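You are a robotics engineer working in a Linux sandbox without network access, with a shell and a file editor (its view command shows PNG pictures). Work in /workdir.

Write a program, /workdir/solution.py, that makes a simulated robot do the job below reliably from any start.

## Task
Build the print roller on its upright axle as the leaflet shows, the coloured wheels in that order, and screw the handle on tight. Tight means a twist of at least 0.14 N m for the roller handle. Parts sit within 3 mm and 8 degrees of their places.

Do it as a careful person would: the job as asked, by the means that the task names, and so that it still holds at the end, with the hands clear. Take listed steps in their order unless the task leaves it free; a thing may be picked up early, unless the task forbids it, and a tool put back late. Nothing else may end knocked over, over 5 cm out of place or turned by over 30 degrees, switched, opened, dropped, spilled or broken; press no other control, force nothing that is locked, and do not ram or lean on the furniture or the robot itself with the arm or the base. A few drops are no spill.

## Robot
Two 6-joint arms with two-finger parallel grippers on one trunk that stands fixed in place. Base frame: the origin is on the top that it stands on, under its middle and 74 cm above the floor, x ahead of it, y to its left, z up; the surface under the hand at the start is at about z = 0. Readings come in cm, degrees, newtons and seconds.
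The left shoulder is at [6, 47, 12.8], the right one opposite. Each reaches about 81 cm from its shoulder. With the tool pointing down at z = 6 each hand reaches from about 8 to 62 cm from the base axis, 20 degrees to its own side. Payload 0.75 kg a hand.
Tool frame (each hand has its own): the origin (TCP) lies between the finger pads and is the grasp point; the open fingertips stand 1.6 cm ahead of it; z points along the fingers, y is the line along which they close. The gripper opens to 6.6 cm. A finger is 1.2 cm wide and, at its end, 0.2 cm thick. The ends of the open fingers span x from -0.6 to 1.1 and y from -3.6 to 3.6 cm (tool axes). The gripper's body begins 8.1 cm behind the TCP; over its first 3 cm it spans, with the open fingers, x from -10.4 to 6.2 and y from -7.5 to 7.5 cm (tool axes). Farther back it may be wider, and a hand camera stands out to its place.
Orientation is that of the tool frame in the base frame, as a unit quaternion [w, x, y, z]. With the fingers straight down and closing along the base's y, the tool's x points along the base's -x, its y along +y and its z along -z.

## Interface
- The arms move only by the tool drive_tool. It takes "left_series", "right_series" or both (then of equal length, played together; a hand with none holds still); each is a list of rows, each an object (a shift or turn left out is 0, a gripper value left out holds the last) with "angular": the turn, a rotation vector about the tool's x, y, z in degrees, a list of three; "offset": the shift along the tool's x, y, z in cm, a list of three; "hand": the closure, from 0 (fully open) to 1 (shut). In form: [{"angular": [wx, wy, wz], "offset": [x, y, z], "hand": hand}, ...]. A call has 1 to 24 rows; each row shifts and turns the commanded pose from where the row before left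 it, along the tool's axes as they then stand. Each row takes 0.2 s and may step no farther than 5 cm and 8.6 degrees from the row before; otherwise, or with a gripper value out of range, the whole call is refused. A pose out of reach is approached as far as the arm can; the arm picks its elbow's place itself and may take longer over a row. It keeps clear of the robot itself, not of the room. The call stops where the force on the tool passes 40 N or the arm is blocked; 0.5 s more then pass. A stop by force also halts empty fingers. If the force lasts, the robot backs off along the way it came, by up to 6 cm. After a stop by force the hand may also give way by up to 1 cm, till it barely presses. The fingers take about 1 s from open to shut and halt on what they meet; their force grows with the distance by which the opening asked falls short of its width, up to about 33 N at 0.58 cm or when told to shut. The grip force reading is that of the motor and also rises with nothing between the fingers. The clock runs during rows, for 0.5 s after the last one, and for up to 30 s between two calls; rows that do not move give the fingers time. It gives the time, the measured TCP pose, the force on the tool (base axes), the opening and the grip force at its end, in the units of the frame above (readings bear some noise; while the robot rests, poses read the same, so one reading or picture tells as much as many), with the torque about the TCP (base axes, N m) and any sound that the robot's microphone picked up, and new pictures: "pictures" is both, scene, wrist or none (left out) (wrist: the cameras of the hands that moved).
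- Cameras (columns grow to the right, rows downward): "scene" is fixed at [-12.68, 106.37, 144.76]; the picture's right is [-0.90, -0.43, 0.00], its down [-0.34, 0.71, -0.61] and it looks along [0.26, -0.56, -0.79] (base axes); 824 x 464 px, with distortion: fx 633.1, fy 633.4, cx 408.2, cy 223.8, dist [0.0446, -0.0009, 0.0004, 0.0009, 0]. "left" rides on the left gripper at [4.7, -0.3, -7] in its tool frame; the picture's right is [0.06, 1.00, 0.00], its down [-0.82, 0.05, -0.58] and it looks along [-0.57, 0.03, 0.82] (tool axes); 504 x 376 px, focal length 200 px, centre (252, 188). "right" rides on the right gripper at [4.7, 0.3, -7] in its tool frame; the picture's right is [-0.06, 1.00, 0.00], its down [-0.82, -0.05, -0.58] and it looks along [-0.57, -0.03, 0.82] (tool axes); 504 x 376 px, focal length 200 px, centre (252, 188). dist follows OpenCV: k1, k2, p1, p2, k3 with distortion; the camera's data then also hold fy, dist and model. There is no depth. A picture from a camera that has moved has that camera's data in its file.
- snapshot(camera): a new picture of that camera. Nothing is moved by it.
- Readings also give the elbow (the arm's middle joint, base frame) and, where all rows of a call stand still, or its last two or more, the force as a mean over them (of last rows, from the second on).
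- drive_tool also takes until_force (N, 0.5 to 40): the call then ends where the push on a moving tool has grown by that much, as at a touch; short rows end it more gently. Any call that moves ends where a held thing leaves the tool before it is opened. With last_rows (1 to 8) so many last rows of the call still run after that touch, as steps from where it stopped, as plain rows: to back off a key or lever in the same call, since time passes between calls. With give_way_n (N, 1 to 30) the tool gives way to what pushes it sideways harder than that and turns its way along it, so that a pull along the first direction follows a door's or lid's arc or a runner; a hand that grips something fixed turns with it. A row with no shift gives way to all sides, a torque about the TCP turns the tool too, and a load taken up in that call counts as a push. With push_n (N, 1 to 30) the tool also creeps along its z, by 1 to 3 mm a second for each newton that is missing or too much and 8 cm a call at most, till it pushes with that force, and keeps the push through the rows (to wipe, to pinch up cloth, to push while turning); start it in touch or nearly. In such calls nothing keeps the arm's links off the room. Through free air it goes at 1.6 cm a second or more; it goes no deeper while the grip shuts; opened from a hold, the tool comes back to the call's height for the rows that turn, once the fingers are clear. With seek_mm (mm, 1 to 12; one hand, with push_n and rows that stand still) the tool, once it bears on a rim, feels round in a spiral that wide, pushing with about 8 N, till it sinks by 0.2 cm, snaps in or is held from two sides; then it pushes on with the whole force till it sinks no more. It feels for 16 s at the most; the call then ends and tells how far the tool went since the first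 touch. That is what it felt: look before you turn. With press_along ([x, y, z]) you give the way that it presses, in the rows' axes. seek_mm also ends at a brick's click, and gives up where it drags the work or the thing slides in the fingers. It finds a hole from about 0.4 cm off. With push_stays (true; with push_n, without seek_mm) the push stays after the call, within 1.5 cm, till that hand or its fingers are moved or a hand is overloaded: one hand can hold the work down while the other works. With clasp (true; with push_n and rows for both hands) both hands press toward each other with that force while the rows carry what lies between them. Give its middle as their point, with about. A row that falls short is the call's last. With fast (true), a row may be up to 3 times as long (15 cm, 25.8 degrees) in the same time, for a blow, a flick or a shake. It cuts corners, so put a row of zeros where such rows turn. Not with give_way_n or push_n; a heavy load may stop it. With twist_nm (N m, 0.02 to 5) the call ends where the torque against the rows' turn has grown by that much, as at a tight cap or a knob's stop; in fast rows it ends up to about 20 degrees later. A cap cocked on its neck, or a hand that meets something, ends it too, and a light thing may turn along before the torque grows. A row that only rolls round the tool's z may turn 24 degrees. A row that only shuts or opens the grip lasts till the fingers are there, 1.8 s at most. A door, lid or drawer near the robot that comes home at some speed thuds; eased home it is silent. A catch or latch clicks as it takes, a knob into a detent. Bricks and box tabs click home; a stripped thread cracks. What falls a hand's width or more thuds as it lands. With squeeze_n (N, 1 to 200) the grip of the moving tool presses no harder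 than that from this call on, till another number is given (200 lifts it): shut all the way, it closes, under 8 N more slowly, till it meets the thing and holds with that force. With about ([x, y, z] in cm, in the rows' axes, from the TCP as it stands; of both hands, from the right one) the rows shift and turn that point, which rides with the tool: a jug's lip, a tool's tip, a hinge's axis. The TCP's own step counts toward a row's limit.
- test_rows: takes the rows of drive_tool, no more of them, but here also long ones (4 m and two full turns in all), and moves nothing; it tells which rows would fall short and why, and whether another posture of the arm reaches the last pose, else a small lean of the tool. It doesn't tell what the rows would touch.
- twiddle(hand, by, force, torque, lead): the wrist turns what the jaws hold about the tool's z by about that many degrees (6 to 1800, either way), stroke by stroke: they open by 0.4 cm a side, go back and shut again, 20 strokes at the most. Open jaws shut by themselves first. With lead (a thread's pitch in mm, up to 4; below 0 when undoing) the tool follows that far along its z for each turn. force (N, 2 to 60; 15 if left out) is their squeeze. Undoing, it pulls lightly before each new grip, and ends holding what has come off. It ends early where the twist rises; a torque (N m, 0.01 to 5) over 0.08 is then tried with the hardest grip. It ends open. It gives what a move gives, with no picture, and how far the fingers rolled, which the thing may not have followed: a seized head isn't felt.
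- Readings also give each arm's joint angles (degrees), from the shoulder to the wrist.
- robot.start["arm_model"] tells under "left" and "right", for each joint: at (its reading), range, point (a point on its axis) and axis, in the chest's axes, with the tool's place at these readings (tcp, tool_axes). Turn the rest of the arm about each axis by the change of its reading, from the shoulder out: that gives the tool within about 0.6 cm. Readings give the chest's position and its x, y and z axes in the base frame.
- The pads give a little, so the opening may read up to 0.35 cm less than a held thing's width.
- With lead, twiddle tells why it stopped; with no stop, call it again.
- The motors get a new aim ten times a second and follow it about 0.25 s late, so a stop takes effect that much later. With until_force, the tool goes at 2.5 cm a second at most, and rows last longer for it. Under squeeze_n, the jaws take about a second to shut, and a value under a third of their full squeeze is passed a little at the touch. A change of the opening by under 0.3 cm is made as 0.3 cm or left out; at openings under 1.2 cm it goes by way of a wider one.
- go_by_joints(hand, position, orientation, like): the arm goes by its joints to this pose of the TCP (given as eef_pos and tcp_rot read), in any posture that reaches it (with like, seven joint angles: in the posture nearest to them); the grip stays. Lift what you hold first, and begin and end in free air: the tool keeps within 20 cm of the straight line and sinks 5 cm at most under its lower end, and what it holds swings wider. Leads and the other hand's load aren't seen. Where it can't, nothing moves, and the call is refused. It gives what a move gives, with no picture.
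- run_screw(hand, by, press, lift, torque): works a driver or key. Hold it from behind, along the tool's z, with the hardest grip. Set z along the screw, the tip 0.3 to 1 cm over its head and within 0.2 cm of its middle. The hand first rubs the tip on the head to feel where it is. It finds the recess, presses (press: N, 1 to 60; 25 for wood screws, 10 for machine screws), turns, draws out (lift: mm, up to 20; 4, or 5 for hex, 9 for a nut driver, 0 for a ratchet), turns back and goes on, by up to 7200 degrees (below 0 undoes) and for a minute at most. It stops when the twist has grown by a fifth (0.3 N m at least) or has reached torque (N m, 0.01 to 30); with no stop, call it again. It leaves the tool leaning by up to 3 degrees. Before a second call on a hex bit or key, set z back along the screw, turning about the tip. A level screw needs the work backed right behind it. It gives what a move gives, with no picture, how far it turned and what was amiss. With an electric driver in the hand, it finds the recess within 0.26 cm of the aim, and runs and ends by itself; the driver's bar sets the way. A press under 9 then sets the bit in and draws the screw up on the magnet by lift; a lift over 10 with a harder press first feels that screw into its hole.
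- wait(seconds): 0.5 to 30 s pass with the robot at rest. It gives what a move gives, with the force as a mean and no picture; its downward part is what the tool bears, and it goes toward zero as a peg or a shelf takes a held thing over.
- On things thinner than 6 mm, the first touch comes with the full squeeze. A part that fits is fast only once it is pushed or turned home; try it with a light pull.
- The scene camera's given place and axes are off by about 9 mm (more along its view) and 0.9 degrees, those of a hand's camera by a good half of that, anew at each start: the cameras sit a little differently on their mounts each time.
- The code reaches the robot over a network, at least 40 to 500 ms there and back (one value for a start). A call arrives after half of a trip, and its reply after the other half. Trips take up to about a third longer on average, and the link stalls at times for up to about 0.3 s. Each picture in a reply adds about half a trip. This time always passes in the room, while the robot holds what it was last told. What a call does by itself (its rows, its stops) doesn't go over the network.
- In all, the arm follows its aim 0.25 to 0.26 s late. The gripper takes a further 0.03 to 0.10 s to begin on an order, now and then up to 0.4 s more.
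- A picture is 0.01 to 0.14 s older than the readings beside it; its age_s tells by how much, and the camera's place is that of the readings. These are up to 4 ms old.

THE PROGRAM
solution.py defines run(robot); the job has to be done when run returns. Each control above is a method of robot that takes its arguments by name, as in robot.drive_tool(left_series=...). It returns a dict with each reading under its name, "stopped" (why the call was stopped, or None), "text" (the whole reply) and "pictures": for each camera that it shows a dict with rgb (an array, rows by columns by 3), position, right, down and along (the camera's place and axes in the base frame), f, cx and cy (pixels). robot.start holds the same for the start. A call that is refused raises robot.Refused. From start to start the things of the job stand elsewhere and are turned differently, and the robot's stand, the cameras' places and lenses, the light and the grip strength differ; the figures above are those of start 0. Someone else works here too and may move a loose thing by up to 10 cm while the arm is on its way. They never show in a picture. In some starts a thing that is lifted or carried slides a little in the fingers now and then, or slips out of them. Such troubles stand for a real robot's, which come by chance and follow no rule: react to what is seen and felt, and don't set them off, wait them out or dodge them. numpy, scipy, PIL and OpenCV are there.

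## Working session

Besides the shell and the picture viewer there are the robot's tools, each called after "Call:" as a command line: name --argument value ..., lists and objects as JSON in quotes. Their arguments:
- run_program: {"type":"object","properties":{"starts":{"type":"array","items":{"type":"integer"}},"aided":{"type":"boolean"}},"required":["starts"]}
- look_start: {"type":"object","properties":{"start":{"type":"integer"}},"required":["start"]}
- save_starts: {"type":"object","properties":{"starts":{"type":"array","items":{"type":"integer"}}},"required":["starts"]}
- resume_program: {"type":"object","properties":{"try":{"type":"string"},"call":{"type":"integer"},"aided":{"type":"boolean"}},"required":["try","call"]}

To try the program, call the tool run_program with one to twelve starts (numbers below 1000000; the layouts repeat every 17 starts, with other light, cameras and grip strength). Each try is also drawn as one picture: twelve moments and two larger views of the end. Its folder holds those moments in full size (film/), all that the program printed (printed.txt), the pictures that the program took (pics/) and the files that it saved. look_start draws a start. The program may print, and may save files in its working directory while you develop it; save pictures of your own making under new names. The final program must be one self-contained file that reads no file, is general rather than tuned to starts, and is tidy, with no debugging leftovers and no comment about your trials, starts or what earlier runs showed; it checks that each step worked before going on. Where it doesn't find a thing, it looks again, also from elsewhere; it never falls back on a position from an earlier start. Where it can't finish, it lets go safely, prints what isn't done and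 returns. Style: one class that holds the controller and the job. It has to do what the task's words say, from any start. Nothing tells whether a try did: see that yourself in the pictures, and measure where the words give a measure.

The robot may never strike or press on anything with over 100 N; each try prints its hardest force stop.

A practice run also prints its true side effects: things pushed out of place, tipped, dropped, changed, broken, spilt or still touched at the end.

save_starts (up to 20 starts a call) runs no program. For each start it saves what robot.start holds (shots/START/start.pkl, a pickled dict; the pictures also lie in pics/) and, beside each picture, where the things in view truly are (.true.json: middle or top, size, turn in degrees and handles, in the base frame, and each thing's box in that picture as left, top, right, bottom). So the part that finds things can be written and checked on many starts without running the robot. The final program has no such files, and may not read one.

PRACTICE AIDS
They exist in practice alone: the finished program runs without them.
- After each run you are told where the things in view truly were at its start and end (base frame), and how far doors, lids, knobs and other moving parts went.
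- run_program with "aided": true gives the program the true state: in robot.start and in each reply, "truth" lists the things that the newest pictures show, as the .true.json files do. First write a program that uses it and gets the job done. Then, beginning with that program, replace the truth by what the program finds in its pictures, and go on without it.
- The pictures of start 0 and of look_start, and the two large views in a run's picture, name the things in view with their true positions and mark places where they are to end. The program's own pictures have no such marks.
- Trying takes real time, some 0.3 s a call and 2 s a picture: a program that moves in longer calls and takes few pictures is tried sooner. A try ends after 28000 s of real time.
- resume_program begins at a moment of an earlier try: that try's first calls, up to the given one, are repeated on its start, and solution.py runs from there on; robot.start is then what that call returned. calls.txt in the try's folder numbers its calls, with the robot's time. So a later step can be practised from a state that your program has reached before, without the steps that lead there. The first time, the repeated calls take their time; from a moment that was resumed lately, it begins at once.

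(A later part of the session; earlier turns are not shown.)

```bash
cd /workdir; sed -n 1,330p src/d_job.py
```

```text
    # ---- Looking round ----

    def tour(self, hand, stations):
        """Views from those of the stations that the hand can get to."""
        views = []
        for station in stations:
            self.park(HANDS[hand == "left"])
            path = self.route(hand, station, OPENING)
            if path is not None:
                views.append(self.travel(hand, path, OPENING))
            else: say("station skipped", hand, station[:3, 3])  #dbg
        return views

    def look_round(self, offset):
        """Views of the whole table from both hands."""
        return [view for hand in HANDS
                for view in self.tour(hand, [self.station(hand, *np.add(spot, offset)) for spot in LOOKOUTS])]

    def look_at(self, point, yaws, pitches, distance):
        """A list with one view of a point, in one of these directions and rather in an early one; or an empty list."""
        tools = np.array([downward(point, yaw, pitch) for yaw, pitch in product(yaws, pitches)])
        tools = tools @ shift(*-distance * CAMERA_AXIS)
        costs = np.array([self.strain(hand, tools, OPENING, self.posts()) + 0.2 * self.arms[hand].parked
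                          for hand in HANDS]) + np.linspace(0, 1, len(tools))
        for number, index in self.cheapest(costs, 4):
            views = self.tour(HANDS[number], [tools[index]])
            if views:
                return views
        return []

    @staticmethod
    def cheapest(costs, count):
        """The places of the lowest finite costs in a table."""
        order = np.argsort(costs, axis=None)[:count]
        return [np.unravel_index(index, costs.shape) for index in order if np.isfinite(costs.flat[index])]

    def survey(self):
        """Finds the axle, the leaflet and the parts, and calibrates the arms on them."""
        views = []
        for offset in LOOKOUT_OFFSETS:
            views += self.look_round(offset)
            self.calibrate_roughly(views)
            self.parts = [part for kind, count in STOCK.items() for part in self.find(views, kind)[:count]]
            for part in self.parts:
                for view in vars(part).pop("views")[:9]:
                    self.sight(view, part)
            self.calibrate()
            say("survey", len(self.parts), len(self.sightings), *[arm.errors for arm in self.arms.values()])  #dbg
            axle, self.leaflet = self.find_axle(views), self.find_leaflet(views)
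            if axle and self.leaflet and len(self.parts) == sum(STOCK.values()):
                break
        if not axle or not self.leaflet:
            raise Stuck("the axle or the leaflet cannot be found")
        self.axle = axle
        say("axle", axle.pose[:2, 3], axle.fit.edges, axle.fit.colour, "leaflet", self.leaflet.pose[:2, 3], self.leaflet.fit.edges, self.leaflet.fit.colour, self.leaflet.votes.ravel())  #dbg

    def axle_lookout(self, hand, swing):
        """A pose from which the hand's camera looks at the tip of the axle, swung round it by some degrees."""
        yaw, pitches = heading(self.axle.pose[:2, 3] - SHOULDER[hand][:2]) + swing, np.arange(0, -50, -6)
        tools = np.array([downward(self.axle.pose[:3, 3] + (0, 0, 22), yaw, pitch) for pitch in pitches]) @ shift(1.0)
        costs = self.strain(hand, tools, OPENING, self.posts()) + abs(pitches + 15) / 60
        return [tools[index] for index in self.cheapest(costs, 1)]

    def measure_axle(self):
        """Measures the place of the axle's tip and the turn of its square from close by."""
        views, swings = [], np.array([-35, 0, 35]) + self.random.uniform(-8, 8)
        for hand in reversed(HANDS):
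            views += self.tour(hand, [tool for swing in swings for tool in self.axle_lookout(hand, swing)])
        fit = self.fit(views, "shaft", self.axle.pose, (0, 0, 30, 0.2, 0.2, 0), 1000) if len(views) > 1 else None
        if not fit or fit.edges < 0.36:
            raise Trouble("the tip of the axle could not be made out")
        self.axle.pose = fit.pose
        for view in views:
            seen = self.fit([view], "shaft", fit.pose, (0, 0, 0, 0.08, 0.08, 0))
            self.note(view, self.axle, seen.pose, (0, 0, CHAMFER_TOP))
        self.calibrate()
        self.axle.pose = self.fit(views, "shaft", self.axle.pose, (0, 0, 4, 0.02, 0.02, 0)).pose
        say("shaft", len(views), fit.edges, self.axle.pose[:2, 3], wrap(heading(fit.pose[:, 0]), 90), wrap(heading(self.axle.pose[:, 0]), 90))  #dbg

    def stack_top(self):
        return FLANGE_TOP + sum(SIZES[kind][1] for kind in self.stack)

    def loose(self, kind):
        return [part for part in self.parts if part.kind == kind]

    def forget(self, part):
        self.parts = [other for other in self.parts if other is not part]
        self.last_seen[part.kind] = part.pose[:3, 3]

    def update_parts(self, views):
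        """Takes in the loose parts that these views show at new places."""
        for kind, count in STOCK.items():
            count -= self.stack.count(kind)
            for part in self.find(views, kind)[:count] if count else ():
                known = sorted(self.loose(kind), key=lambda other: apart(other.pose, part.pose))
                gap = apart(known[0].pose, part.pose) if known else np.inf
                if len(known) == count and 1.2 < gap < 12:
                    self.forget(known[0])
                if len(self.loose(kind)) < count and gap > 1.2:
                    say("new place", kind, part.pose[:3, 3], part.fit.edges, part.fit.colour)  #dbg
                    self.parts.append(Record(kind=kind, pose=part.pose))

    def locate(self, kind):
        """Looks until all loose parts of a kind are known: first where one was last seen, then over the whole table."""
        count = STOCK[kind] - self.stack.count(kind)
        for yaw in (45, -75, 165) if kind in self.last_seen else ():
            if len(self.loose(kind)) < count:
                point = self.last_seen[kind] * (1, 1, 0)
                self.update_parts(self.look_at(point, yaw + np.array([0, 25, -25, 50, -50]), (5, -10), 22))
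        for offset in LOOKOUT_OFFSETS:
            if len(self.loose(kind)) < count:
                self.update_parts(self.look_round(offset))
        if len(self.loose(kind)) < count:
            raise Stuck(f"a {kind} cannot be found")

    def confirm(self, view, part):
        """The pose of a part in a close view; if it is not where it was, takes in what the view shows instead."""
        fit = self.fit_resting([view], part.kind, part.pose, 0.4)
        say("confirm", part.kind, fit.edges, fit.colour, fit.shown, "moved", step_between(part.pose, fit.pose)); show(self, view, [(part.kind, fit.pose)], "pre")  #dbg
        if not self.plausible(fit) or apart(fit.pose, part.pose) > 0.8:
            self.forget(part)
            self.update_parts([view])
            raise Trouble(f"the {part.kind} is not where it was")
        return fit.pose

    def find_bore(self, part):
        """Looks at an end of the loose handle, and turns its frame so that the bore opens toward -z."""
        height = SIZES["handle"][1]
        for end in (-1, 1, -1):
            if not upright(part.pose):
                yaws = heading(-end * part.pose[:, 2]) + np.array([0, 15, -15, 30, -30])
                views = self.look_at(place(part.pose, (0, 0, end * height / 2)), yaws, (-20, -8), 8)
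            else:
                views = self.look_at(part.pose[:3, 3] + (0, 0, height / 2), range(-90, 270, 30), (0, -12), 6)
            for view in views:
                pose = self.confirm(view, part)
                facing = np.sign((np.linalg.inv(pose) @ self.camera(view))[2, 3])
                middle, ring = (self.sample(view.rgb, self.project(view, place(pose, spots[:, :3]))).mean()
                                for spots in (arc(0.15, facing * height / 2, 8), arc(0.8, facing * height / 2, 16)))
                say("bore", facing, middle, ring, middle / ring)  #dbg
                if not 0.7 < middle / ring < 0.88:
                    bore = facing if middle / ring < 0.8 else -facing
                    part.pose = pose @ turn("y", 0 if bore < 0 else 180)
                    return
        raise Trouble("the handle's bore could not be made out")

    # ---- Choosing grips ----

    @staticmethod
    def opening_for(kind):
        return min(OPENING, 2 * SIZES[kind][0] + 1.7)

    @staticmethod
    def grips_on(kind, pose):
        """Ways to hold a part that rests like this, as its poses in the tool frame."""
        half, middle = SIZES[kind][1] / 2, pose[:3, 3]
        if kind != "handle":
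            ways = product(heading(pose[:, 0]) + np.arange(0, 360, 10), (-4, -13, -22, -31, -40))
        elif not upright(pose):
            ways = product(heading(pose[:, 2]) + np.array([0, 180]), (-47, -30, -15, 0, 15, 32, 36, 40))
            half, middle = HANDLE_FLATS / 2, place(pose, (0, 0, 0.6))
        elif pose[2, 2] < 0:
            ways = product(heading(pose[:, 0]) + np.arange(0, 360, 60), (-52, 43))
        else:
            return shift(z=TIP_Z - HANDLE_OVERLAP + half) @ turn("x", 180) @ turn("z", np.arange(0, 360, 60))
        tools = []
        for yaw, pitch in ways:
            tilt = np.radians(abs(pitch))
            tip = half / 4.5 + (TIP_NEAR - FINGER_X) * np.sin(tilt)  # just above the table
            pad = max(half, tip + 0.25)
            depth = min(1.0, (pad - tip) / np.cos(tilt))
            tools.append(downward(middle + (0, 0, pad - half), yaw, pitch) @ shift(-FINGER_X, 0, depth - TIP_Z))
        return np.linalg.inv(tools) @ pose

    @staticmethod
    def stance(grips):
        """The pitch that the tool has when the part it holds is upright."""
        return np.degrees(np.arctan2(grips[..., 0, 2], -grips[..., 2, 2]))

    def axle_hand(self):
        return min(HANDS, key=lambda hand: np.linalg.norm(self.axle.pose[:3, 3] - SHOULDER[hand]))

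    def descent_costs(self, hand, kind, tools, posts):
        """The cost of coming down to these tool poses."""
        return np.max([self.strain(hand, shift(z=z) @ tools, self.opening_for(kind), posts)
                       for z in (0, APPROACH / 2, APPROACH)], axis=0)

    def mounting_costs(self, hand, kind, grips):
        """The turns that a part may have on the axle, and the cost of putting it there for each turn and grip."""
        turns = np.arange(0, 360, 30 if kind == "handle" else 90)
        seats = self.axle.pose @ turn("z", turns)[:, None] @ np.linalg.inv(grips)
        costs = np.max([self.strain(hand, shift(z=level + SIZES[kind][1] / 2) @ seats, self.opening_for(kind),
                                    self.posts(self.axle))
                        for level in (STUD_TOP + 2.0, max(self.stack_top(), 9.5))], axis=0)
        if kind != "handle":
            return turns, costs + (self.stance(grips) / 45) ** 2
        twist = self.joints_for(hand, shift(z=STUD_TOP) @ seats)[..., 5]
        straight = (abs(self.stance(grips)) < 5) & (abs(grips[:, 0, 3]) < 0.35) & (grips[:, 2, 3] < 2.8)
        return turns, np.where(straight & (hand == self.axle_hand()), costs / 3 + abs(twist / 120 + 1), np.inf)

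    def prospects(self, hand, kind, grips):
        """The cost of what is left to do with each grip: the mounting itself, or setting the part down first."""
        stance = self.stance(grips)
        relay = np.where((stance > -60) & (stance < 45), RELAY_COST + (stance / 90) ** 2, 2.5 * RELAY_COST)
        return np.minimum(self.mounting_costs(hand, kind, grips)[1].min(axis=0), relay)

    # ---- Taking and setting down ----

    def take(self, kind):
        """Picks up a part of this kind with the hand and the grip that promise best; gives the hand."""
        self.locate(kind)
        parts = self.loose(kind)
        perched = [part for part in parts if part.pose[2, 3] > FLANGE_TOP]
        parts, ignored = perched or parts, [self.axle] * bool(perched)
        if kind == "handle":
            self.find_bore(parts[0])
        grips = self.grips_on(kind, parts[0].pose)
        tools = np.array([part.pose for part in parts])[:, None] @ np.linalg.inv(grips)
        costs = np.array([[self.descent_costs(hand, kind, tools[number], self.posts(part, *ignored))
                           for number, part in enumerate(parts)] + self.prospects(hand, kind, grips) for hand in HANDS])
        for _ in range(8):
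            for side, number, index in self.cheapest(costs, 1):
                hand, tool = HANDS[side], tools[number, index]
                self.park(HANDS[1 - side])
                path = self.route(hand, shift(z=APPROACH) @ tool, OPENING, then=[tool])
                if path is not None:
                    say("TAKE", kind, parts[number].pose[:3, 3], hand, "cost", costs[side, number, index], "joints", self.joints_for(hand, tool), "pitch", np.degrees(np.arcsin(tool[2, 0])))  #dbg
                    self.pick(hand, parts[number], grips[index], path)
                    return hand
                costs[side, number, np.linalg.norm(step_between(grips[index], grips)[:, :3], axis=1) < 18] = np.inf
        self.forget(parts[0])
        raise Trouble(f"there is no way to take the {kind}")

    def pick(self, hand, part, grip, path):
        """Comes down on a part, looking twice that it is still there, then grips and lifts it."""
        arm, to_tool = self.arms[hand], np.linalg.inv(grip)
        view = self.travel(hand, path, self.opening_for(part.kind))
        pose = self.confirm(view, part)
        if apart(pose, part.pose) < 0.3:
            self.note(view, part, pose)
            self.calibrate()
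        else:
            part.pose = pose
        hover = top_of(part.kind, pose) + 0.7 - place(pose @ to_tool, (FINGER_X, 0, TIP_Z))[2]
        pose = self.confirm(self.glide(hand, shift(z=hover) @ pose @ to_tool, look=True), part)
        self.forget(part)
        tool = pose @ to_tool
        self.glide(hand, shift(z=0.1) @ tool, 0.5, free=False)
        if self.miss(hand, tool)[2] > 0.7:
            raise Trouble(f"the fingers met something over the {part.kind}")
        self.settle(hand, tool, 0.12, tries=3)
        self.grip(hand, 0)
        say("gripped", arm.opening, self.miss(hand, tool))  #dbg
        arm.load = Record(kind=part.kind, grip=np.linalg.inv(self.tool(hand)) @ pose, sure=True)
        arm.load.grip[1, 3] = 0
        if not self.holding(hand):
            raise Trouble(f"the fingers missed the {part.kind}")
        self.unchecked = False
        self.check_load(self.glide(hand, shift(z=APPROACH) @ tool, look=True))

    def holding(self, hand):
        """Whether the fingers stand as far apart as their load is wide."""
        arm = self.arms[hand]
        return arm.load is not None and -0.9 < arm.opening - 2 * SIZES[arm.load.kind][0] < 0.4

    def check_load(self, view):
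        """Measures how the part lies in the fingers; gives whether it surely lies as before."""
        load, tool = self.arms[view.hand].load, self.tool(view.hand, view.joints)
        if not self.holding(view.hand):
            raise Trouble(f"the {load.kind} has left the fingers")
        before, near, far = tool @ load.grip, (1, 1, 2.5, 0.1, 0.1, 0.1), (10, 10, 10, 0.5, 0.5, 0.5)
        fit = self.fit([view], load.kind, before, near, 600)
        slid = self.fit([view], load.kind, self.fit([view], load.kind, before, far, 3000).pose, near, 600)
        say("load", fit.edges, fit.colour, fit.shown, "change", step_between(before, fit.pose), "wide", slid.score - fit.score, *[step_between(before, slid.pose), "SLID"] * int(slid.score > fit.score + 0.03))  #dbg
        if slid.score > fit.score + 0.03:
            fit = slid
        show(self, view, [(load.kind, fit.pose)], "load")  #dbg
        load.sure = self.plausible(fit)
        if load.sure:
            load.grip = np.linalg.inv(tool) @ fit.pose
        change = step_between(before, fit.pose)
        return load.sure and np.linalg.norm(change[:3]) < 4.5 and np.linalg.norm(change[3:]) < 0.22

    def let_go(self, hand):
        arm = self.arms[hand]
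        load, arm.load = arm.load, None
        self.last_seen[load.kind] = self.tool(hand)[:3, 3]
        self.unchecked = apart(self.tool(hand), self.axle.pose) < 6
        self.grip(hand, self.opening_for(load.kind))

    def rest_options(self, hand):
        """Free places for the held part, as (cost, pose of the part, pose of the tool); the best first."""
        load, posts = self.arms[hand].load, self.posts()
        spots = place(self.axle.pose, np.vstack([arc(radius, 0, radius)[:, :3] for radius in (12, 16, 20, 24)]))
        spots = spots[(spots[:, 0] > 12) & (self.room_at(spots, posts) > 5.5)]
        places = (shift(*spots.T)[:, None] @ turn("z", np.arange(0, 360, 30))).reshape(-1, 4, 4)
        options = []
        for rest in self.rest_poses(load.kind):
            poses, grips = places @ rest, self.grips_on(load.kind, rest)[::1 if load.kind == "handle" else 13]
            later = np.min([self.descent_costs(other, load.kind, poses @ np.linalg.inv(grip), posts) + prospect
                            for other in HANDS
                            for grip, prospect in zip(grips, self.prospects(other, load.kind, grips))], axis=0)
            for spin in [0] if upright(rest) else np.array([0, 180]) - heading(load.grip[1]):
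                tools = poses @ turn("z", spin) @ np.linalg.inv(load.grip)
                costs = self.descent_costs(hand, load.kind, tools, posts) + later
                options += [(costs[index], poses[index], tools[index]) for index in self.cheapest(costs, 8)]
        return sorted(options, key=lambda option: option[0])

    def set_down(self, hand):
        """Puts the held part on a free spot, resting in the way from which it is best taken again."""
        arm = self.arms[hand]
        for cost, pose, tool in self.rest_options(hand):
            path = self.route(hand, shift(z=APPROACH) @ tool, arm.opening, then=[tool])
            if path is not None:
                break
        else:
            raise Trouble(f"there is no place to set the {arm.load.kind} down")
        say("SET DOWN", arm.load.kind, pose[:3, 3], "cost", cost, "joints", self.joints_for(hand, tool), "pitch", np.degrees(np.arcsin(tool[2, 0])))  #dbg
        target = tool @ arm.load.grip
        self.check_load(self.travel(hand, path))
        self.glide(hand, shift(z=1) @ target @ np.linalg.inv(arm.load.grip))
        self.check_load(self.look(hand))
        tool = target @ np.linalg.inv(arm.load.grip)
        self.glide(hand, shift(z=-0.25) @ tool, 0.3, free=False)
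        self.parts.append(Record(kind=arm.load.kind, pose=pose))
        self.let_go(hand)
        self.glide(hand, shift(z=APPROACH) @ tool)

    def fetch(self, kind):
```

```bash
cd /workdir; sed -n 331,600p src/d_job.py; cat src/z_dev.py; cat dev/out.sh dev/build.sh dev/resume.py dev/off.py dev/mont.py
```

```text
        """Gets a part into a hand, held so that it can go on the axle; gives the hand."""
        for _ in range(5):
            hand = next((hand for hand in HANDS if self.arms[hand].load), None) or self.take(kind)
            load = self.arms[hand].load
            turns, costs = self.mounting_costs(hand, kind, load.grip[None])
            say("mounting", costs.min(), self.stance(load.grip), load.grip[:3, 3])  #dbg
            if load.sure and costs.min() < RELAY_COST + 1:
                load.turn, load.aside = turns[np.argmin(costs)], (0, 0)
                return hand
            self.set_down(hand)
        raise Trouble(f"the {kind} cannot be brought to the axle")

    # ---- Putting parts on the axle ----

    def seat(self, load, level, twist=0.0):
        """The tool pose that holds a part on the axle with its underside at this level."""
        middle = shift(*load.aside, level + SIZES[load.kind][1] / 2) @ turn("z", load.turn + twist)
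        return self.axle.pose @ middle @ np.linalg.inv(load.grip)

    def lower(self, hand, level, twist=0.0, pace=0.25):
        """Takes the held part along the axle toward a level; gives the level that its underside gets to."""
        load = self.arms[hand].load
        self.glide(hand, self.seat(load, level, twist), pace, free=False)
        say("lower", level, twist, self.miss(hand, self.seat(load, level, twist), load.grip[:3, 3]))  #dbg
        return (self.tool(hand) @ load.grip)[2, 3] - SIZES[load.kind][1] / 2

    def line_up(self, hand):
        """Holds the part just over the stud, and makes sure of how it lies in the fingers there."""
        load = self.arms[hand].load
        for _ in range(3):
            self.lower(hand, STUD_TOP + 0.5, pace=0.5)
            self.settle(hand, self.seat(load, STUD_TOP + 0.5), 0.12, load.grip[:3, 3])
            if self.check_load(self.look(hand)):
                return
        raise Trouble(f"the {load.kind} does not lie still in the fingers")

    def put_over_stud(self, hand):
        """Brings the held part down over the stud; where it bears on the tip, tries again a little aside."""
        load = self.arms[hand].load
        path = self.route(hand, self.seat(load, STUD_TOP + 2.0), self.arms[hand].opening)
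        if path is None:
            load.sure = False
            raise Trouble(f"there is no clear way to the axle for the {load.kind}")
        self.check_load(self.travel(hand, path))
        step = 0.22 if load.kind == "handle" else 0.35
        for load.aside in np.r_[[(0, 0)], arc(step, 0, 5)[:, :2], arc(2 * step, 0, 8)[:, :2]]:
            self.line_up(hand)
            if self.lower(hand, THREAD_START - 0.25) < STUD_TOP - 0.42:
                return
            self.lower(hand, STUD_TOP + 0.8)
        load.sure = False
        raise Trouble(f"the {load.kind} does not go over the stud")

    def thread(self, hand):
        """Slides the held disc down the square shaft, turning it to and fro where it catches, and lets go."""
        load = self.arms[hand].load
        self.put_over_stud(hand)
        self.settle(hand, self.seat(load, THREAD_START - 0.25), 0.12, load.grip[:3, 3], 2)
        for twist in (0, 5, -5, 10, -10):
            if self.lower(hand, SHAFT_TOP - 1.0, twist) < max(SHAFT_TOP - 0.45, self.stack_top() + 0.15):
                break
        else:
            raise Trouble(f"the {load.kind} does not slide on the shaft")
        stud = place(np.linalg.inv(self.seat(load, 0)) @ self.axle.pose, (0, 0, STUD_TOP))
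        lowest = max(self.stack_top() + 0.1, (stud[2] - BODY_Z - 0.6) / self.seat(load, 0)[2, 2])
        try:
            if lowest < SHAFT_TOP - 1.0:
                self.lower(hand, lowest, twist, 0.6)
        finally:
            self.let_go(hand)
        return self.glide(hand, self.seat(load, STUD_TOP + 2.0, twist), look=True)

    def find_on_axle(self, kind):
        """Looks from the side for a part anywhere on the free end of the axle; gives its pose or None."""
        half, lowest = SIZES[kind][1] / 2, self.stack_top()
        middle = self.axle.pose[:3, 3] + (0, 0, (lowest + STUD_TOP) / 2 + half)
        views = self.look_at(middle, self.random.permutation(range(0, 360, 20)), (-28, -16), 8)
        if not views:
            raise Trouble("the axle cannot be looked at")
        fits = [self.fit(views, kind, self.axle.pose @ shift(z=level + half), (0, 0, 20, 0.06, 0.06, 0.3))
                for level in np.arange(lowest, STUD_TOP, 0.6)]
        fit = max(fits, key=lambda fit: fit.score)
        say("ON AXLE", kind, fit.edges, fit.colour, fit.shown, step_between(self.axle.pose @ shift(z=lowest + half), fit.pose)); show(self, views[0], [(kind, fit.pose)], "side")  #dbg
        return fit.pose if self.plausible(fit) else None

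    def dropped_in_place(self, kind):
        """Whether a disc that left the fingers at the axle lies on the stack; one caught higher up counts as loose."""
        pose = self.find_on_axle(kind)
        self.parts = [part for part in self.parts if part.pose[2, 3] < FLANGE_TOP]
        if pose is None:
            self.unchecked = False
        elif top_of(kind, pose) - SIZES[kind][1] > max(SHAFT_TOP - 0.7, self.stack_top() + 0.35):
            self.parts.append(Record(kind=kind, pose=pose))
        else:
            return True
        return False

    def add_disc(self, kind):
        """Puts a disc on the stack, and looks that it lies there."""
        if not (self.unchecked and self.dropped_in_place(kind)):
            view = self.thread(self.fetch(kind))
            seat = self.axle.pose @ shift(z=self.stack_top() + SIZES[kind][1] / 2)
            fit = self.fit([view], kind, seat, (0, 0, 0, 0.08, 0.08, 0))
            say("SEATED", kind, fit.edges, fit.colour, fit.shown, step_between(seat, fit.pose)); show(self, view, [(kind, fit.pose)], "seated")  #dbg
            if not self.plausible(fit):
                raise Trouble(f"the {kind} is not seen on the stack")
            if SIDE_TEST: self.find_on_axle(kind)  #dbg
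        self.unchecked = False
        self.stack.append(kind)

    # ---- The handle ----

    def along_axle(self, height, twist):
        """The tool pose on the axle's line at which the nearer arm's wrist has this twist."""
        tool = downward((*self.axle.pose[:2, 3], height), 0)
        return tool @ turn("z", twist - self.joints_for(self.axle_hand(), tool)[5])

    def centre_on_stud(self):
        """Measures the top of the stack anew from two opposite sides, as the axle has some play in its socket."""
        views = self.tour(self.axle_hand(), [self.along_axle(STUD_TOP + 4.0, twist) for twist in (70, -110)])
        middle = (0, 0, self.stack_top() - SIZES["end disc"][1] / 2)
        fit = self.fit(views, "end disc", self.axle.pose @ shift(*middle), (0, 0, 3, 0.15, 0.15, 0.15)) if views else None
        say("CENTRE", fit.edges, fit.colour, step_between(self.axle.pose @ shift(*middle), fit.pose)); [show(self, view, [("end disc", fit.pose)], "centre") for view in views]  #dbg
        if not fit or not self.plausible(fit):
            raise Trouble("the top of the stack could not be made out")
        self.axle = Record(pose=shift(*(fit.pose - self.axle.pose)[:2, 3]) @ self.axle.pose)
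        for view in views:
            self.note(view, self.axle, self.axle.pose, middle)

    def start_handle(self):
        """Sets the handle on the stud and gives it a first turn under light pressure."""
        hand = self.fetch("handle")
        self.put_over_stud(hand)
        try:
            self.roll(hand, min(240, 140 - self.arms[hand].joints[5]), twist_nm=SNUG)
        finally:
            self.let_go(hand)
            self.stack.append("handle")

    def add_handle(self):
        """Screws the handle on until the wrist feels it tight."""
        if self.unchecked and "handle" not in self.stack and self.find_on_axle("handle") is not None:
            self.stack.append("handle")
        if "handle" not in self.stack:
            if not any(arm.load for arm in self.arms.values()):
                self.centre_on_stud()
            self.start_handle()
        hand = self.axle_hand()
        self.park(HANDS[hand == "left"])
        for _ in range(9):
            self.grip_handle(hand)
            reply = self.roll(hand, 240, twist_nm=SNUG)
            say("stroke", self.arms[hand].joints[5], reply[hand + "_wrist_torque"], reply[hand + "_force"], self.arms[hand].opening, self.tool(hand)[:3, 3] - self.axle.pose[:3, 3], reply["stopped"])  #dbg
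            tight = reply["stopped"] and self.tighten(hand)
            self.grip(hand, 5.5)
            if tight:
                break
        else:
            raise Trouble("the handle does not get tight")
        pose = self.see_handle(self.look(hand))
        if pose[2, 3] - SIZES["handle"][1] / 2 > THREAD_END + 0.45:
            raise Stuck("the handle is tight before it is down")

    def see_handle(self, view):
        """The pose of the handle on the stud in a view from along the axle."""
        middle = self.axle.pose @ shift(z=THREAD_END + SIZES["handle"][1] / 2)
        fit = self.fit([view], "handle", middle, (0, 0, 25, 0.08, 0.08, 0.3), 600)
        say("handle", fit.edges, fit.colour, fit.shown, step_between(middle, fit.pose)); show(self, view, [("handle", fit.pose)], "handle")  #dbg
        self.unchecked = False
        if not self.plausible(fit):
            self.stack.remove("handle")
            raise Trouble("the handle is not on the stud")
        return fit.pose

    def grip_handle(self, hand):
        """Turns the open hand back round the handle on the stud, and shuts it on a pair of flats."""
        arm = self.arms[hand]
        tool = self.along_axle(THREAD_START + SIZES["handle"][1] - HANDLE_OVERLAP + TIP_Z - 0.3, -120)
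        path = self.route(hand, tool, 5.5)
        if path is None:
            raise Trouble("there is no clear way to the handle")
        pose = self.see_handle(self.travel(hand, path, 5.5))
        tool = tool @ turn("z", wrap(heading(tool[:, 0]) - heading(pose[:, 0]), 60))
        self.glide(hand, tool)
        self.settle(hand, tool, 0.15, tries=2)
        self.grip(hand, 0)
        if abs(arm.opening - HANDLE_FLATS) > 0.4:
            raise Trouble("the fingers missed the handle")
        self.drive(hand, [{"offset": [0, 0, 0.2]}])
        arm.aim = arm.aim @ shift(z=0.2)

    def tighten(self, hand):
        """Turns on in small steps from a first resistance; gives whether the twist has become that of tight."""
        for _ in range(min(20, int((JOINT_HIGH[5] - self.arms[hand].joints[5]) / 2))):
            twist = self.roll(hand, 2)[f"{hand}_wrist_torque"][2]
            say("   tighten", self.arms[hand].joints[5], twist, self.arms[hand].opening)  #dbg
            if twist > TIGHT:
                self.roll(hand, -3)
                return True
        return False

    # ---- The job ----

    def recover(self):
        """After a mishap: opens the hands that hold nothing, and lifts them clear of everything."""
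        for hand, arm in self.arms.items():
            if arm.parked:
                continue
            self.drive(hand, [{}] * 6)
            if arm.load and not self.holding(hand):
                self.let_go(hand)
            if not arm.load and arm.opening < 4.5:
                self.grip(hand, 4.7)
            lifted = shift(z=np.arange(16.0)) @ self.tool(hand)
            joints, posts = self.joints_for(hand, lifted), np.r_[self.posts(), [(0, 0, 200, 3.0)]]
            room = np.minimum(1.5, self.clearance(hand, joints, arm.opening, posts, arm.load))
            lift = np.argmax(np.where(self.joint_margin(hand, joints) > -3, room, -np.inf))
            if lift:
                self.glide(hand, lifted[lift], 0.6, free=False)

    def persist(self, step, *arguments):
        """Repeats a step until it works."""
        for attempt in range(10):
            try:
                if attempt:
                    self.recover()
                return step(*arguments)
            except (Trouble, self.robot.Refused) as trouble:
                reason = str(trouble)
                say("TROUBLE", trouble)  #dbg
        raise Stuck(reason)

    def withdraw(self):
        """Sets down what a hand still holds, and parks both arms."""
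        self.recover()
        for hand, arm in sorted(self.arms.items(), key=lambda item: item[1].parked):
            if arm.load:
                self.set_down(hand)
            self.park(hand)

    def build(self):
        try:
            self.persist(self.survey)
            self.persist(self.measure_axle)
            dump_state(self, 'axle')  #dbg
            for wheel in self.leaflet.wheels:
                self.persist(self.add_disc, wheel)
                self.persist(self.add_disc, "end disc" if wheel == self.leaflet.wheels[-1] else "spacer")
            dump_state(self, 'discs')  #dbg
            self.persist(self.add_handle)
            print("The roller is built and its handle is tight.")
        except Stuck as reason:
            missing = ", ".join((Counter(STOCK) - Counter(self.stack)).elements()) or "none"
            print(f"Not finished, as {reason}. Parts not on the axle: {missing}. The handle is not screwed home.")
        try:
            self.persist(self.withdraw)
        except Stuck as reason:
            print(f"The arms are not parked, as {reason}.")


def run(robot):
    RollerBuilder(robot).build()


import pickle, traceback, time as _time
np.set_printoptions(precision=2, suppress=True, linewidth=250)
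_out = None
SIDE_TEST = True
_count = [0, 0]
def say(*a):
    global _out
    if _out is None: _out = open('out.txt', 'w')
    print('[%d]' % _count[1], *[round(float(x), 2) if isinstance(x, (float, np.floating)) else x for x in a], file=_out, flush=True)
def show(b, v, items, tag):
    scale = 2
    im = cv2.resize(np.clip(v.rgb, 0, 255).astype(np.uint8), None, fx=scale, fy=scale, interpolation=cv2.INTER_CUBIC)
    for kind, pose in items:
        sh = b.shape(kind, (np.linalg.inv(pose) @ b.camera(v))[:3, 3])
        for p in np.clip((b.project(v, place(pose, sh.edges[:, :3])) + .5) * scale - .5, -99, 9999):
            cv2.circle(im, tuple(np.int32(p * 16).tolist()), 18, (255, 0, 255), -1, cv2.LINE_AA, 4)
    _count[0] += 1
    cv2.imwrite('v%03d_%s.jpg' % (_count[0], tag), im[..., ::-1], [cv2.IMWRITE_JPEG_QUALITY, 88])
class _Tap:
    def __init__(s, robot):
        s.r, s.start, s.Refused = robot, robot.start, robot.Refused
        s.f = open('log.pkl', 'wb'); pickle.dump(dict(robot.start, call='start'), s.f)
    def __getattr__(s, name):
        def call(**k):
            _count[1] += 1
            o = getattr(s.r, name)(**k)
            pickle.dump(dict(o, call=name, args=k, n=_count[1]), s.f); s.f.flush()
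            return o
        return call
def dump_state(b, name):
    pickle.dump(dict({k: v for k, v in vars(b).items() if k != 'robot'}, n=_count[1]), open('state_%s.pkl' % name, 'wb'))
def job(b):
    b.build()
def run(robot):
    b = RollerBuilder(_Tap(robot))
    try:
        job(b)
    except Exception:
        say(traceback.format_exc()); print(traceback.format_exc()[-300:])
    dump_state(b, 'end')
    say('cpu', _time.process_time())
#!/bin/bash
# out.sh [n] [dir]
cd /workdir; d=${2:-$(ls -d runs/* | tail -1)}; echo $d; grep -v -e ' follow ' -e nudge -e '^left_' -e '^right_' -e '^chest' $d/out.txt | cut -c1-${W:-230} | tail -${1:-70}
#!/bin/bash
# build.sh [extra]: dev build; build.sh final: clean build
cd /workdir
if [ "$1" = final ]; then cat src/[a-y]_*.py | grep -v '#dbg$' > solution.py; else cat src/[a-z]_*.py "$@" > solution.py; fi
python3 -m py_compile solution.py && wc -l solution.py
"""resume.py RUN STATE jobfile: builds a dev solution that restores the state and runs job(b) of jobfile"""
import sys,base64,pickle,subprocess
run,name,job=sys.argv[1:4]
raw=open(f'/workdir/runs/{run}/state_{name}.pkl','rb').read()
n=pickle.loads(raw)['n']
open('/tmp/extra.py','w').write(open(job).read().replace('def job(b)','def _job(b)')+f'''
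def _init(b, robot):
    import base64
    b.robot = robot; b.random = np.random.default_rng(1); b.sightings = []; b.last_seen = {{}}
    s = pickle.loads(base64.b64decode({base64.b64encode(raw)!r}))
    _count[1] = s.pop('n')
    vars(b).update(s)
RollerBuilder.__init__ = _init
job = _job
''')
subprocess.run(['/workdir/dev/build.sh','/tmp/extra.py']); print('resume at call',n)
"""offline helpers"""
import pickle,time,sys,glob
say=show=lambda *a:None
exec(''.join(open(f).read() for f in sorted(glob.glob('/workdir/src/[a-y]_*.py'))))
np.set_printoptions(precision=2,suppress=True,linewidth=190)
NAMES={'dot print wheel':'yellow wheel','leaf print wheel':'green wheel','bar print wheel':'red wheel','diamond print wheel':'purple wheel','roller handle':'handle'}
def load(run,tags=None):
    L=pickle.load(open(f'/workdir/runs/{run}/log.pkl','rb')); b=RollerBuilder(Record(start=L[0])); V=[]
    return b,L
def view(b,o,h):
    b.read(o); return b.take_view(h,o['pictures'][h])
def draw(b,v,items,scale=2,crop=None):
    im=cv2.resize(np.clip(v.rgb,0,255).astype(np.uint8),None,fx=scale,fy=scale,interpolation=cv2.INTER_CUBIC)
    pts=[]
    for c in cv2.findContours(v.free,cv2.RETR_LIST,cv2.CHAIN_APPROX_SIMPLE)[0]: cv2.polylines(im,[np.int32((c+.5)*scale)],True,(90,90,255),1)
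    for kind,pose in items:
        sh=b.shape(kind,(np.linalg.inv(pose)@b.camera(v))[:3,3])
        for P,col in ((sh.edges,(255,0,255)),(sh.inside,(0,255,0)),(sh.outside,(0,255,255))):
            if len(P):
                uv=(b.project(v,place(pose,P[:,:3]))+.5)*scale-.5
                if P is sh.edges: pts.append(uv)
                for p in np.clip(uv,-99,9999): cv2.circle(im,tuple(np.int32(p*16).tolist()),14,col,-1,cv2.LINE_AA,4)
    if crop:
        c=np.vstack(pts); c=(c.min(0)+c.max(0))/2; im=cv2.getRectSubPix(im,(crop,crop),(float(round(c[0]))+.5,float(round(c[1]))+.5))
    return im[::-1,::-1]
def sheet(ims,cols,out='/tmp/a.png'):
    h,w=ims[0].shape[:2]; ims=list(ims)+[ims[0]*0]*(-len(ims)%cols)
    cv2.imwrite(out,np.vstack([np.hstack(ims[i:i+cols]) for i in range(0,len(ims),cols)])[...,::-1])
def stream(run):
    L=[]
    with open(f'/workdir/runs/{run}/log.pkl','rb') as f:
        while True:
            try: L.append(pickle.load(f))
            except EOFError: return L
def state(run,name='end'):
    L=stream(run); b=RollerBuilder(Record(start=L[0])); s=pickle.load(open(f'/workdir/runs/{run}/state_{name}.pkl','rb'))
    vars(b).update(s)
    return b,L
import sys
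from PIL import Image, ImageDraw
def mont(files,out,cols=3,scale=1,rot=True):
    ims=[]
    for f in files:
        im=Image.open(f).convert('RGB')
        if rot and 'scene' not in f: im=im.rotate(180)
        im=im.resize((int(im.width*scale),int(im.height*scale)),Image.LANCZOS)
        ImageDraw.Draw(im).text((3,3),f.split('/')[-1],fill=(255,255,0))
        ims.append(im)
    w=max(i.width for i in ims);h=max(i.height for i in ims)
    M=Image.new('RGB',(w*cols,h*((len(ims)+cols-1)//cols)))
    for i,im in enumerate(ims): M.paste(im,((i%cols)*w,(i//cols)*h))
    M.save(out)
if __name__=='__main__':
    mont(sys.argv[4:],sys.argv[1],int(sys.argv[2]),float(sys.argv[3]))
```

```bash
cd /workdir; ls runs | tail -5; ls runs/015_start1 | head -100 | tr '\n' ' '; W=260 dev/out.sh 400 runs/015_start1 | grep -n -A45 'bore' | head -70
```

```text
012_start0
013_start0
014_start0
015_start1
015_start2
calls.txt film film.png log.pkl out.txt pics printed.txt solution.py state_axle.pkl state_discs.pkl state_end.pkl v001_pre.jpg v002_pre.jpg v003_load.jpg v004_load.jpg v005_load.jpg v006_seated.jpg v007_side.jpg v008_pre.jpg v009_pre.jpg v010_load.jpg v011_load.jpg v012_load.jpg v013_seated.jpg v014_side.jpg v015_pre.jpg v016_pre.jpg v017_load.jpg v018_load.jpg v019_load.jpg v020_seated.jpg v021_side.jpg v022_pre.jpg v023_pre.jpg v024_load.jpg v025_load.jpg v026_load.jpg v027_seated.jpg v028_side.jpg v029_pre.jpg v030_pre.jpg v031_load.jpg v032_load.jpg v033_load.jpg v034_seated.jpg v035_side.jpg v036_pre.jpg v037_pre.jpg v038_load.jpg v039_load.jpg v040_load.jpg v041_seated.jpg v042_side.jpg v043_pre.jpg v044_pre.jpg v045_load.jpg v046_load.jpg v047_load.jpg v048_seated.jpg v049_side.jpg v050_pre.jpg v051_pre.jpg v052_load.jpg v053_load.jpg v054_load.jpg v055_seated.jpg v056_side.jpg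 v057_centre.jpg v058_centre.jpg v059_pre.jpg v060_pre.jpg v061_pre.jpg v062_load.jpg v063_load.jpg v064_load.jpg v065_pre.jpg v066_pre.jpg v067_pre.jpg v068_load.jpg v069_load.jpg v070_load.jpg v071_centre.jpg v072_centre.jpg v073_centre.jpg v074_centre.jpg v075_centre.jpg v076_centre.jpg v077_centre.jpg v078_centre.jpg v079_centre.jpg v080_centre.jpg v081_centre.jpg v082_centre.jpg v083_centre.jpg v084_centre.jpg v085_centre.jpg v086_centre.jpg 118:[258] bore -1.0 17.87 58.99 0.3
119-[259] TAKE handle [ 35.7  -16.83   1.3 ] right cost 4.0 joints [ 46.85  13.89 114.64  -2.27  33.01  16.9 ] pitch -15.0
120-[261] confirm handle 0.74 0.95 1.0 moved [ 0.    0.31 -0.   -0.1   0.    0.15]
121-[262] confirm handle 0.7 0.95 1.0 moved [ 0.    0.43 -0.   -0.01  0.    0.02]
122-[265] gripped 2.86 [-0.01 -0.1  -0.23]
123-[266] load 0.72 0.95 0.88 change [-0.25  0.23 -0.11  0.   -0.11 -0.04] wide 0.0
124-[266] mounting inf 74.8 [-0.45 -0.    0.76]
125-[267] SET DOWN handle [ 33.55 -16.09   1.3 ] cost 1.99 joints [ 52.71  28.44  90.7   -5.8   69.44 146.68] pitch -15.2
126-[269] load 0.69 0.95 0.88 change [ 0.13 -0.03 -0.22 -0.   -0.02 -0.01] wide 0.0
127-[272] load 0.65 0.95 0.88 change [ 0.11 -0.06 -0.    0.   -0.   -0.  ] wide 0.0
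128-[278] confirm handle 0.74 0.89 1.0 moved [0.   0.36 0.   0.05 0.   0.13]
129:[278] bore -1.0 9.22 50.7 0.18
130-[279] TAKE handle [ 33.5  -15.96   1.3 ] right cost 1.99 joints [ 57.68  41.86  73.18 -14.83  92.25 -29.73] pitch 36.0
131-[281] confirm handle 0.75 0.95 1.0 moved [ 0.    0.09 -0.   -0.04  0.    0.17]
132-[282] confirm handle 0.68 0.95 1.0 moved [ 0.   -0.01 -0.    0.01  0.    0.02]
133-[287] gripped 2.86 [-0.01 -0.03 -0.05]
134-[288] load 0.3 0.47 0.82 change [ 0.34 -0.84 -0.55  0.31 -0.15 -0.16] wide 0.19 [ 12.95 -25.72  -7.57   0.77  -0.62  -0.04] SLID
135-[288] mounting inf -65.69 [0.42 0.76 1.54]
136-[289] SET DOWN handle [42.02  4.59  2.75] cost 1.45 joints [  36.77   56.33   58.28   78.47   65.59 -138.9 ] pitch -54.68
137-[291] load 0.46 0.35 0.83 change [-0.38  1.73 -2.22 -0.13  0.11 -0.03] wide 0.15 [-1.97 -6.13  4.98  0.45 -0.85  1.19] SLID
138-[294] load 0.41 0.74 0.77 change [-0.22 -0.3   1.06 -0.04 -0.    0.07] wide 0.1 [ 26.93 -12.06  -6.71   0.51  -1.09   0.47] SLID
139-[294] TROUBLE the right arm cannot go straight there
140-[296] mounting inf -98.43 [-2.15  0.72  2.53]
141-[297] SET DOWN handle [ 27.29 -16.09   1.3 ] cost 1.96 joints [ 56.13   4.42 123.84   0.4   39.63  16.03] pitch -8.43
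142-[298] STOP time_s: 634.0
143-right joints allow a turn about the tool's z of: [310.0, -30.0]
144-stopped in row 1 (right hand): the held thing left the tool; the commanded pose is now the measured one
145-[298] TROUBLE the right arm was stopped
146-[309] CENTRE 0.61 0.84 [ 0.    0.    1.   -0.03 -0.02 -0.01]
147-[315] new place handle [58.15 22.52  1.3 ] 0.62 0.74
148:[315] TROUBLE the handle's bore could not be made out
149-[325] CENTRE 0.61 0.85 [ 0.    0.    0.34 -0.02 -0.   -0.03]
150:[325] TROUBLE the handle's bore could not be made out
151-[332] CENTRE 0.62 0.84 [ 0.    0.    3.11 -0.01  0.   -0.03]
152:[332] TROUBLE the handle's bore could not be made out
153-[339] CENTRE 0.58 0.88 [ 0.    0.    3.03  0.07 -0.01 -0.1 ]
154:[339] TROUBLE the handle's bore could not be made out
155-[346] CENTRE 0.58 0.9 [ 0.    0.    3.27  0.03 -0.02 -0.1 ]
156:[346] TROUBLE the handle's bore could not be made out
157-[353] CENTRE 0.58 0.88 [ 0.    0.   -0.29  0.    0.04 -0.03]
158:[353] TROUBLE the handle's bore could not be made out
159-[360] CENTRE 0.6 0.84 [ 0.    0.    2.35 -0.05  0.   -0.01]
160:[360] TROUBLE the handle's bore could not be made out
161-[367] CENTRE 0.6 0.85 [ 0.    0.   -0.19 -0.01  0.   -0.04]
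162:[367] TROUBLE the handle's bore could not be made out
163-[371] cpu 52.24
```

```bash
cd /workdir/runs/015_start1; python3 ../../dev/mont.py /tmp/a.png 3 0.6 v066_pre.jpg v067_pre.jpg v068_load.jpg v069_load.jpg v070_load.jpg v064_load.jpg; grep -n -e '^\[28[5-9]\]' -e '^\[29[0-8]\]' out.txt | cut -c1-240; sed -n 285,300p calls.txt | cut -c1-200
```

```text
291:[285]       nudge [ 0.01  0.2   0.53 -0.   -0.2  -0.09] [-0.14 -0.21 -0.34] [1 0 1 0 1 0]
292:[286]       nudge [ 0.01  0.16  0.03 -0.04  0.1  -0.12] [-0.03 -0.07 -0.1 ] [1 0 0 0 1 1]
293:[287] gripped 2.86 [-0.01 -0.03 -0.05]
294:[288]    follow right 7 t 614.2 miss [ 0.    0.46  0.23  0.04 -0.4  -0.02] xyz [-0.02 -0.02 -0.49] F [0.6, -0.8, -2.6] w 2.41 course [1 0 0 0 1 0]
295:[288] load 0.3 0.47 0.82 change [ 0.34 -0.84 -0.55  0.31 -0.15 -0.16] wide 0.19 [ 12.95 -25.72  -7.57   0.77  -0.62  -0.04] SLID
296:[288] mounting inf -65.69 [0.42 0.76 1.54]
297:[289] SET DOWN handle [42.02  4.59  2.75] cost 1.45 joints [  36.77   56.33   58.28   78.47   65.59 -138.9 ] pitch -54.68
298:[291]    follow right 31 t 624.0 miss [-0.22  0.33 -0.64 -0.44  0.42 -0.27] xyz [ 0.18 -0.14 -0.09] F [0.9, 2.0, 0.6] w 2.41 course [0 1 1 1 0 0]
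299:[291] load 0.46 0.35 0.83 change [-0.38  1.73 -2.22 -0.13  0.11 -0.03] wide 0.15 [-1.97 -6.13  4.98  0.45 -0.85  1.19] SLID
300:[292]    follow right 6 t 626.2 miss [-0.1   0.14 -0.39 -0.67  0.41  0.16] xyz [ 0.   -0.09 -0.05] F [1.8, 1.2, 1.0] w 2.38 course [1 1 1 1 0 0]
301:[294] load 0.41 0.74 0.77 change [-0.22 -0.3   1.06 -0.04 -0.    0.07] wide 0.1 [ 26.93 -12.06  -6.71   0.51  -1.09   0.47] SLID
302:[294] TROUBLE the right arm cannot go straight there
303:[296]    follow right 8 t 631.4 miss [-0.03 -0.33 -0.34 -0.56  0.19  0.07] xyz [ 0.05 -0.02  0.41] F [-0.6, -0.5, -1.9] w 2.38 course [1 0 0 0 1 1]
304:[296] mounting inf -98.43 [-2.15  0.72  2.53]
305:[297] SET DOWN handle [ 27.29 -16.09   1.3 ] cost 1.96 joints [ 56.13   4.42 123.84   0.4   39.63  16.03] pitch -8.43
306:[298] STOP time_s: 634.0
327:[298] TROUBLE the right arm was stopped
285 609.8 s drive_tool
286 610.8 s drive_tool
287 612.2 s drive_tool
288 614.2 s drive_tool
289 616.6 s test_rows
290 622.0 s drive_tool
291 624.0 s drive_tool
292 626.2 s drive_tool
293 627.0 s drive_tool
294 627.0 s snapshot
295 629.2 s drive_tool
296 631.4 s drive_tool
297 633.6 s test_rows
298 634.0 s drive_tool
299 635.8 s drive_tool
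300 637.4 s drive_tool
```

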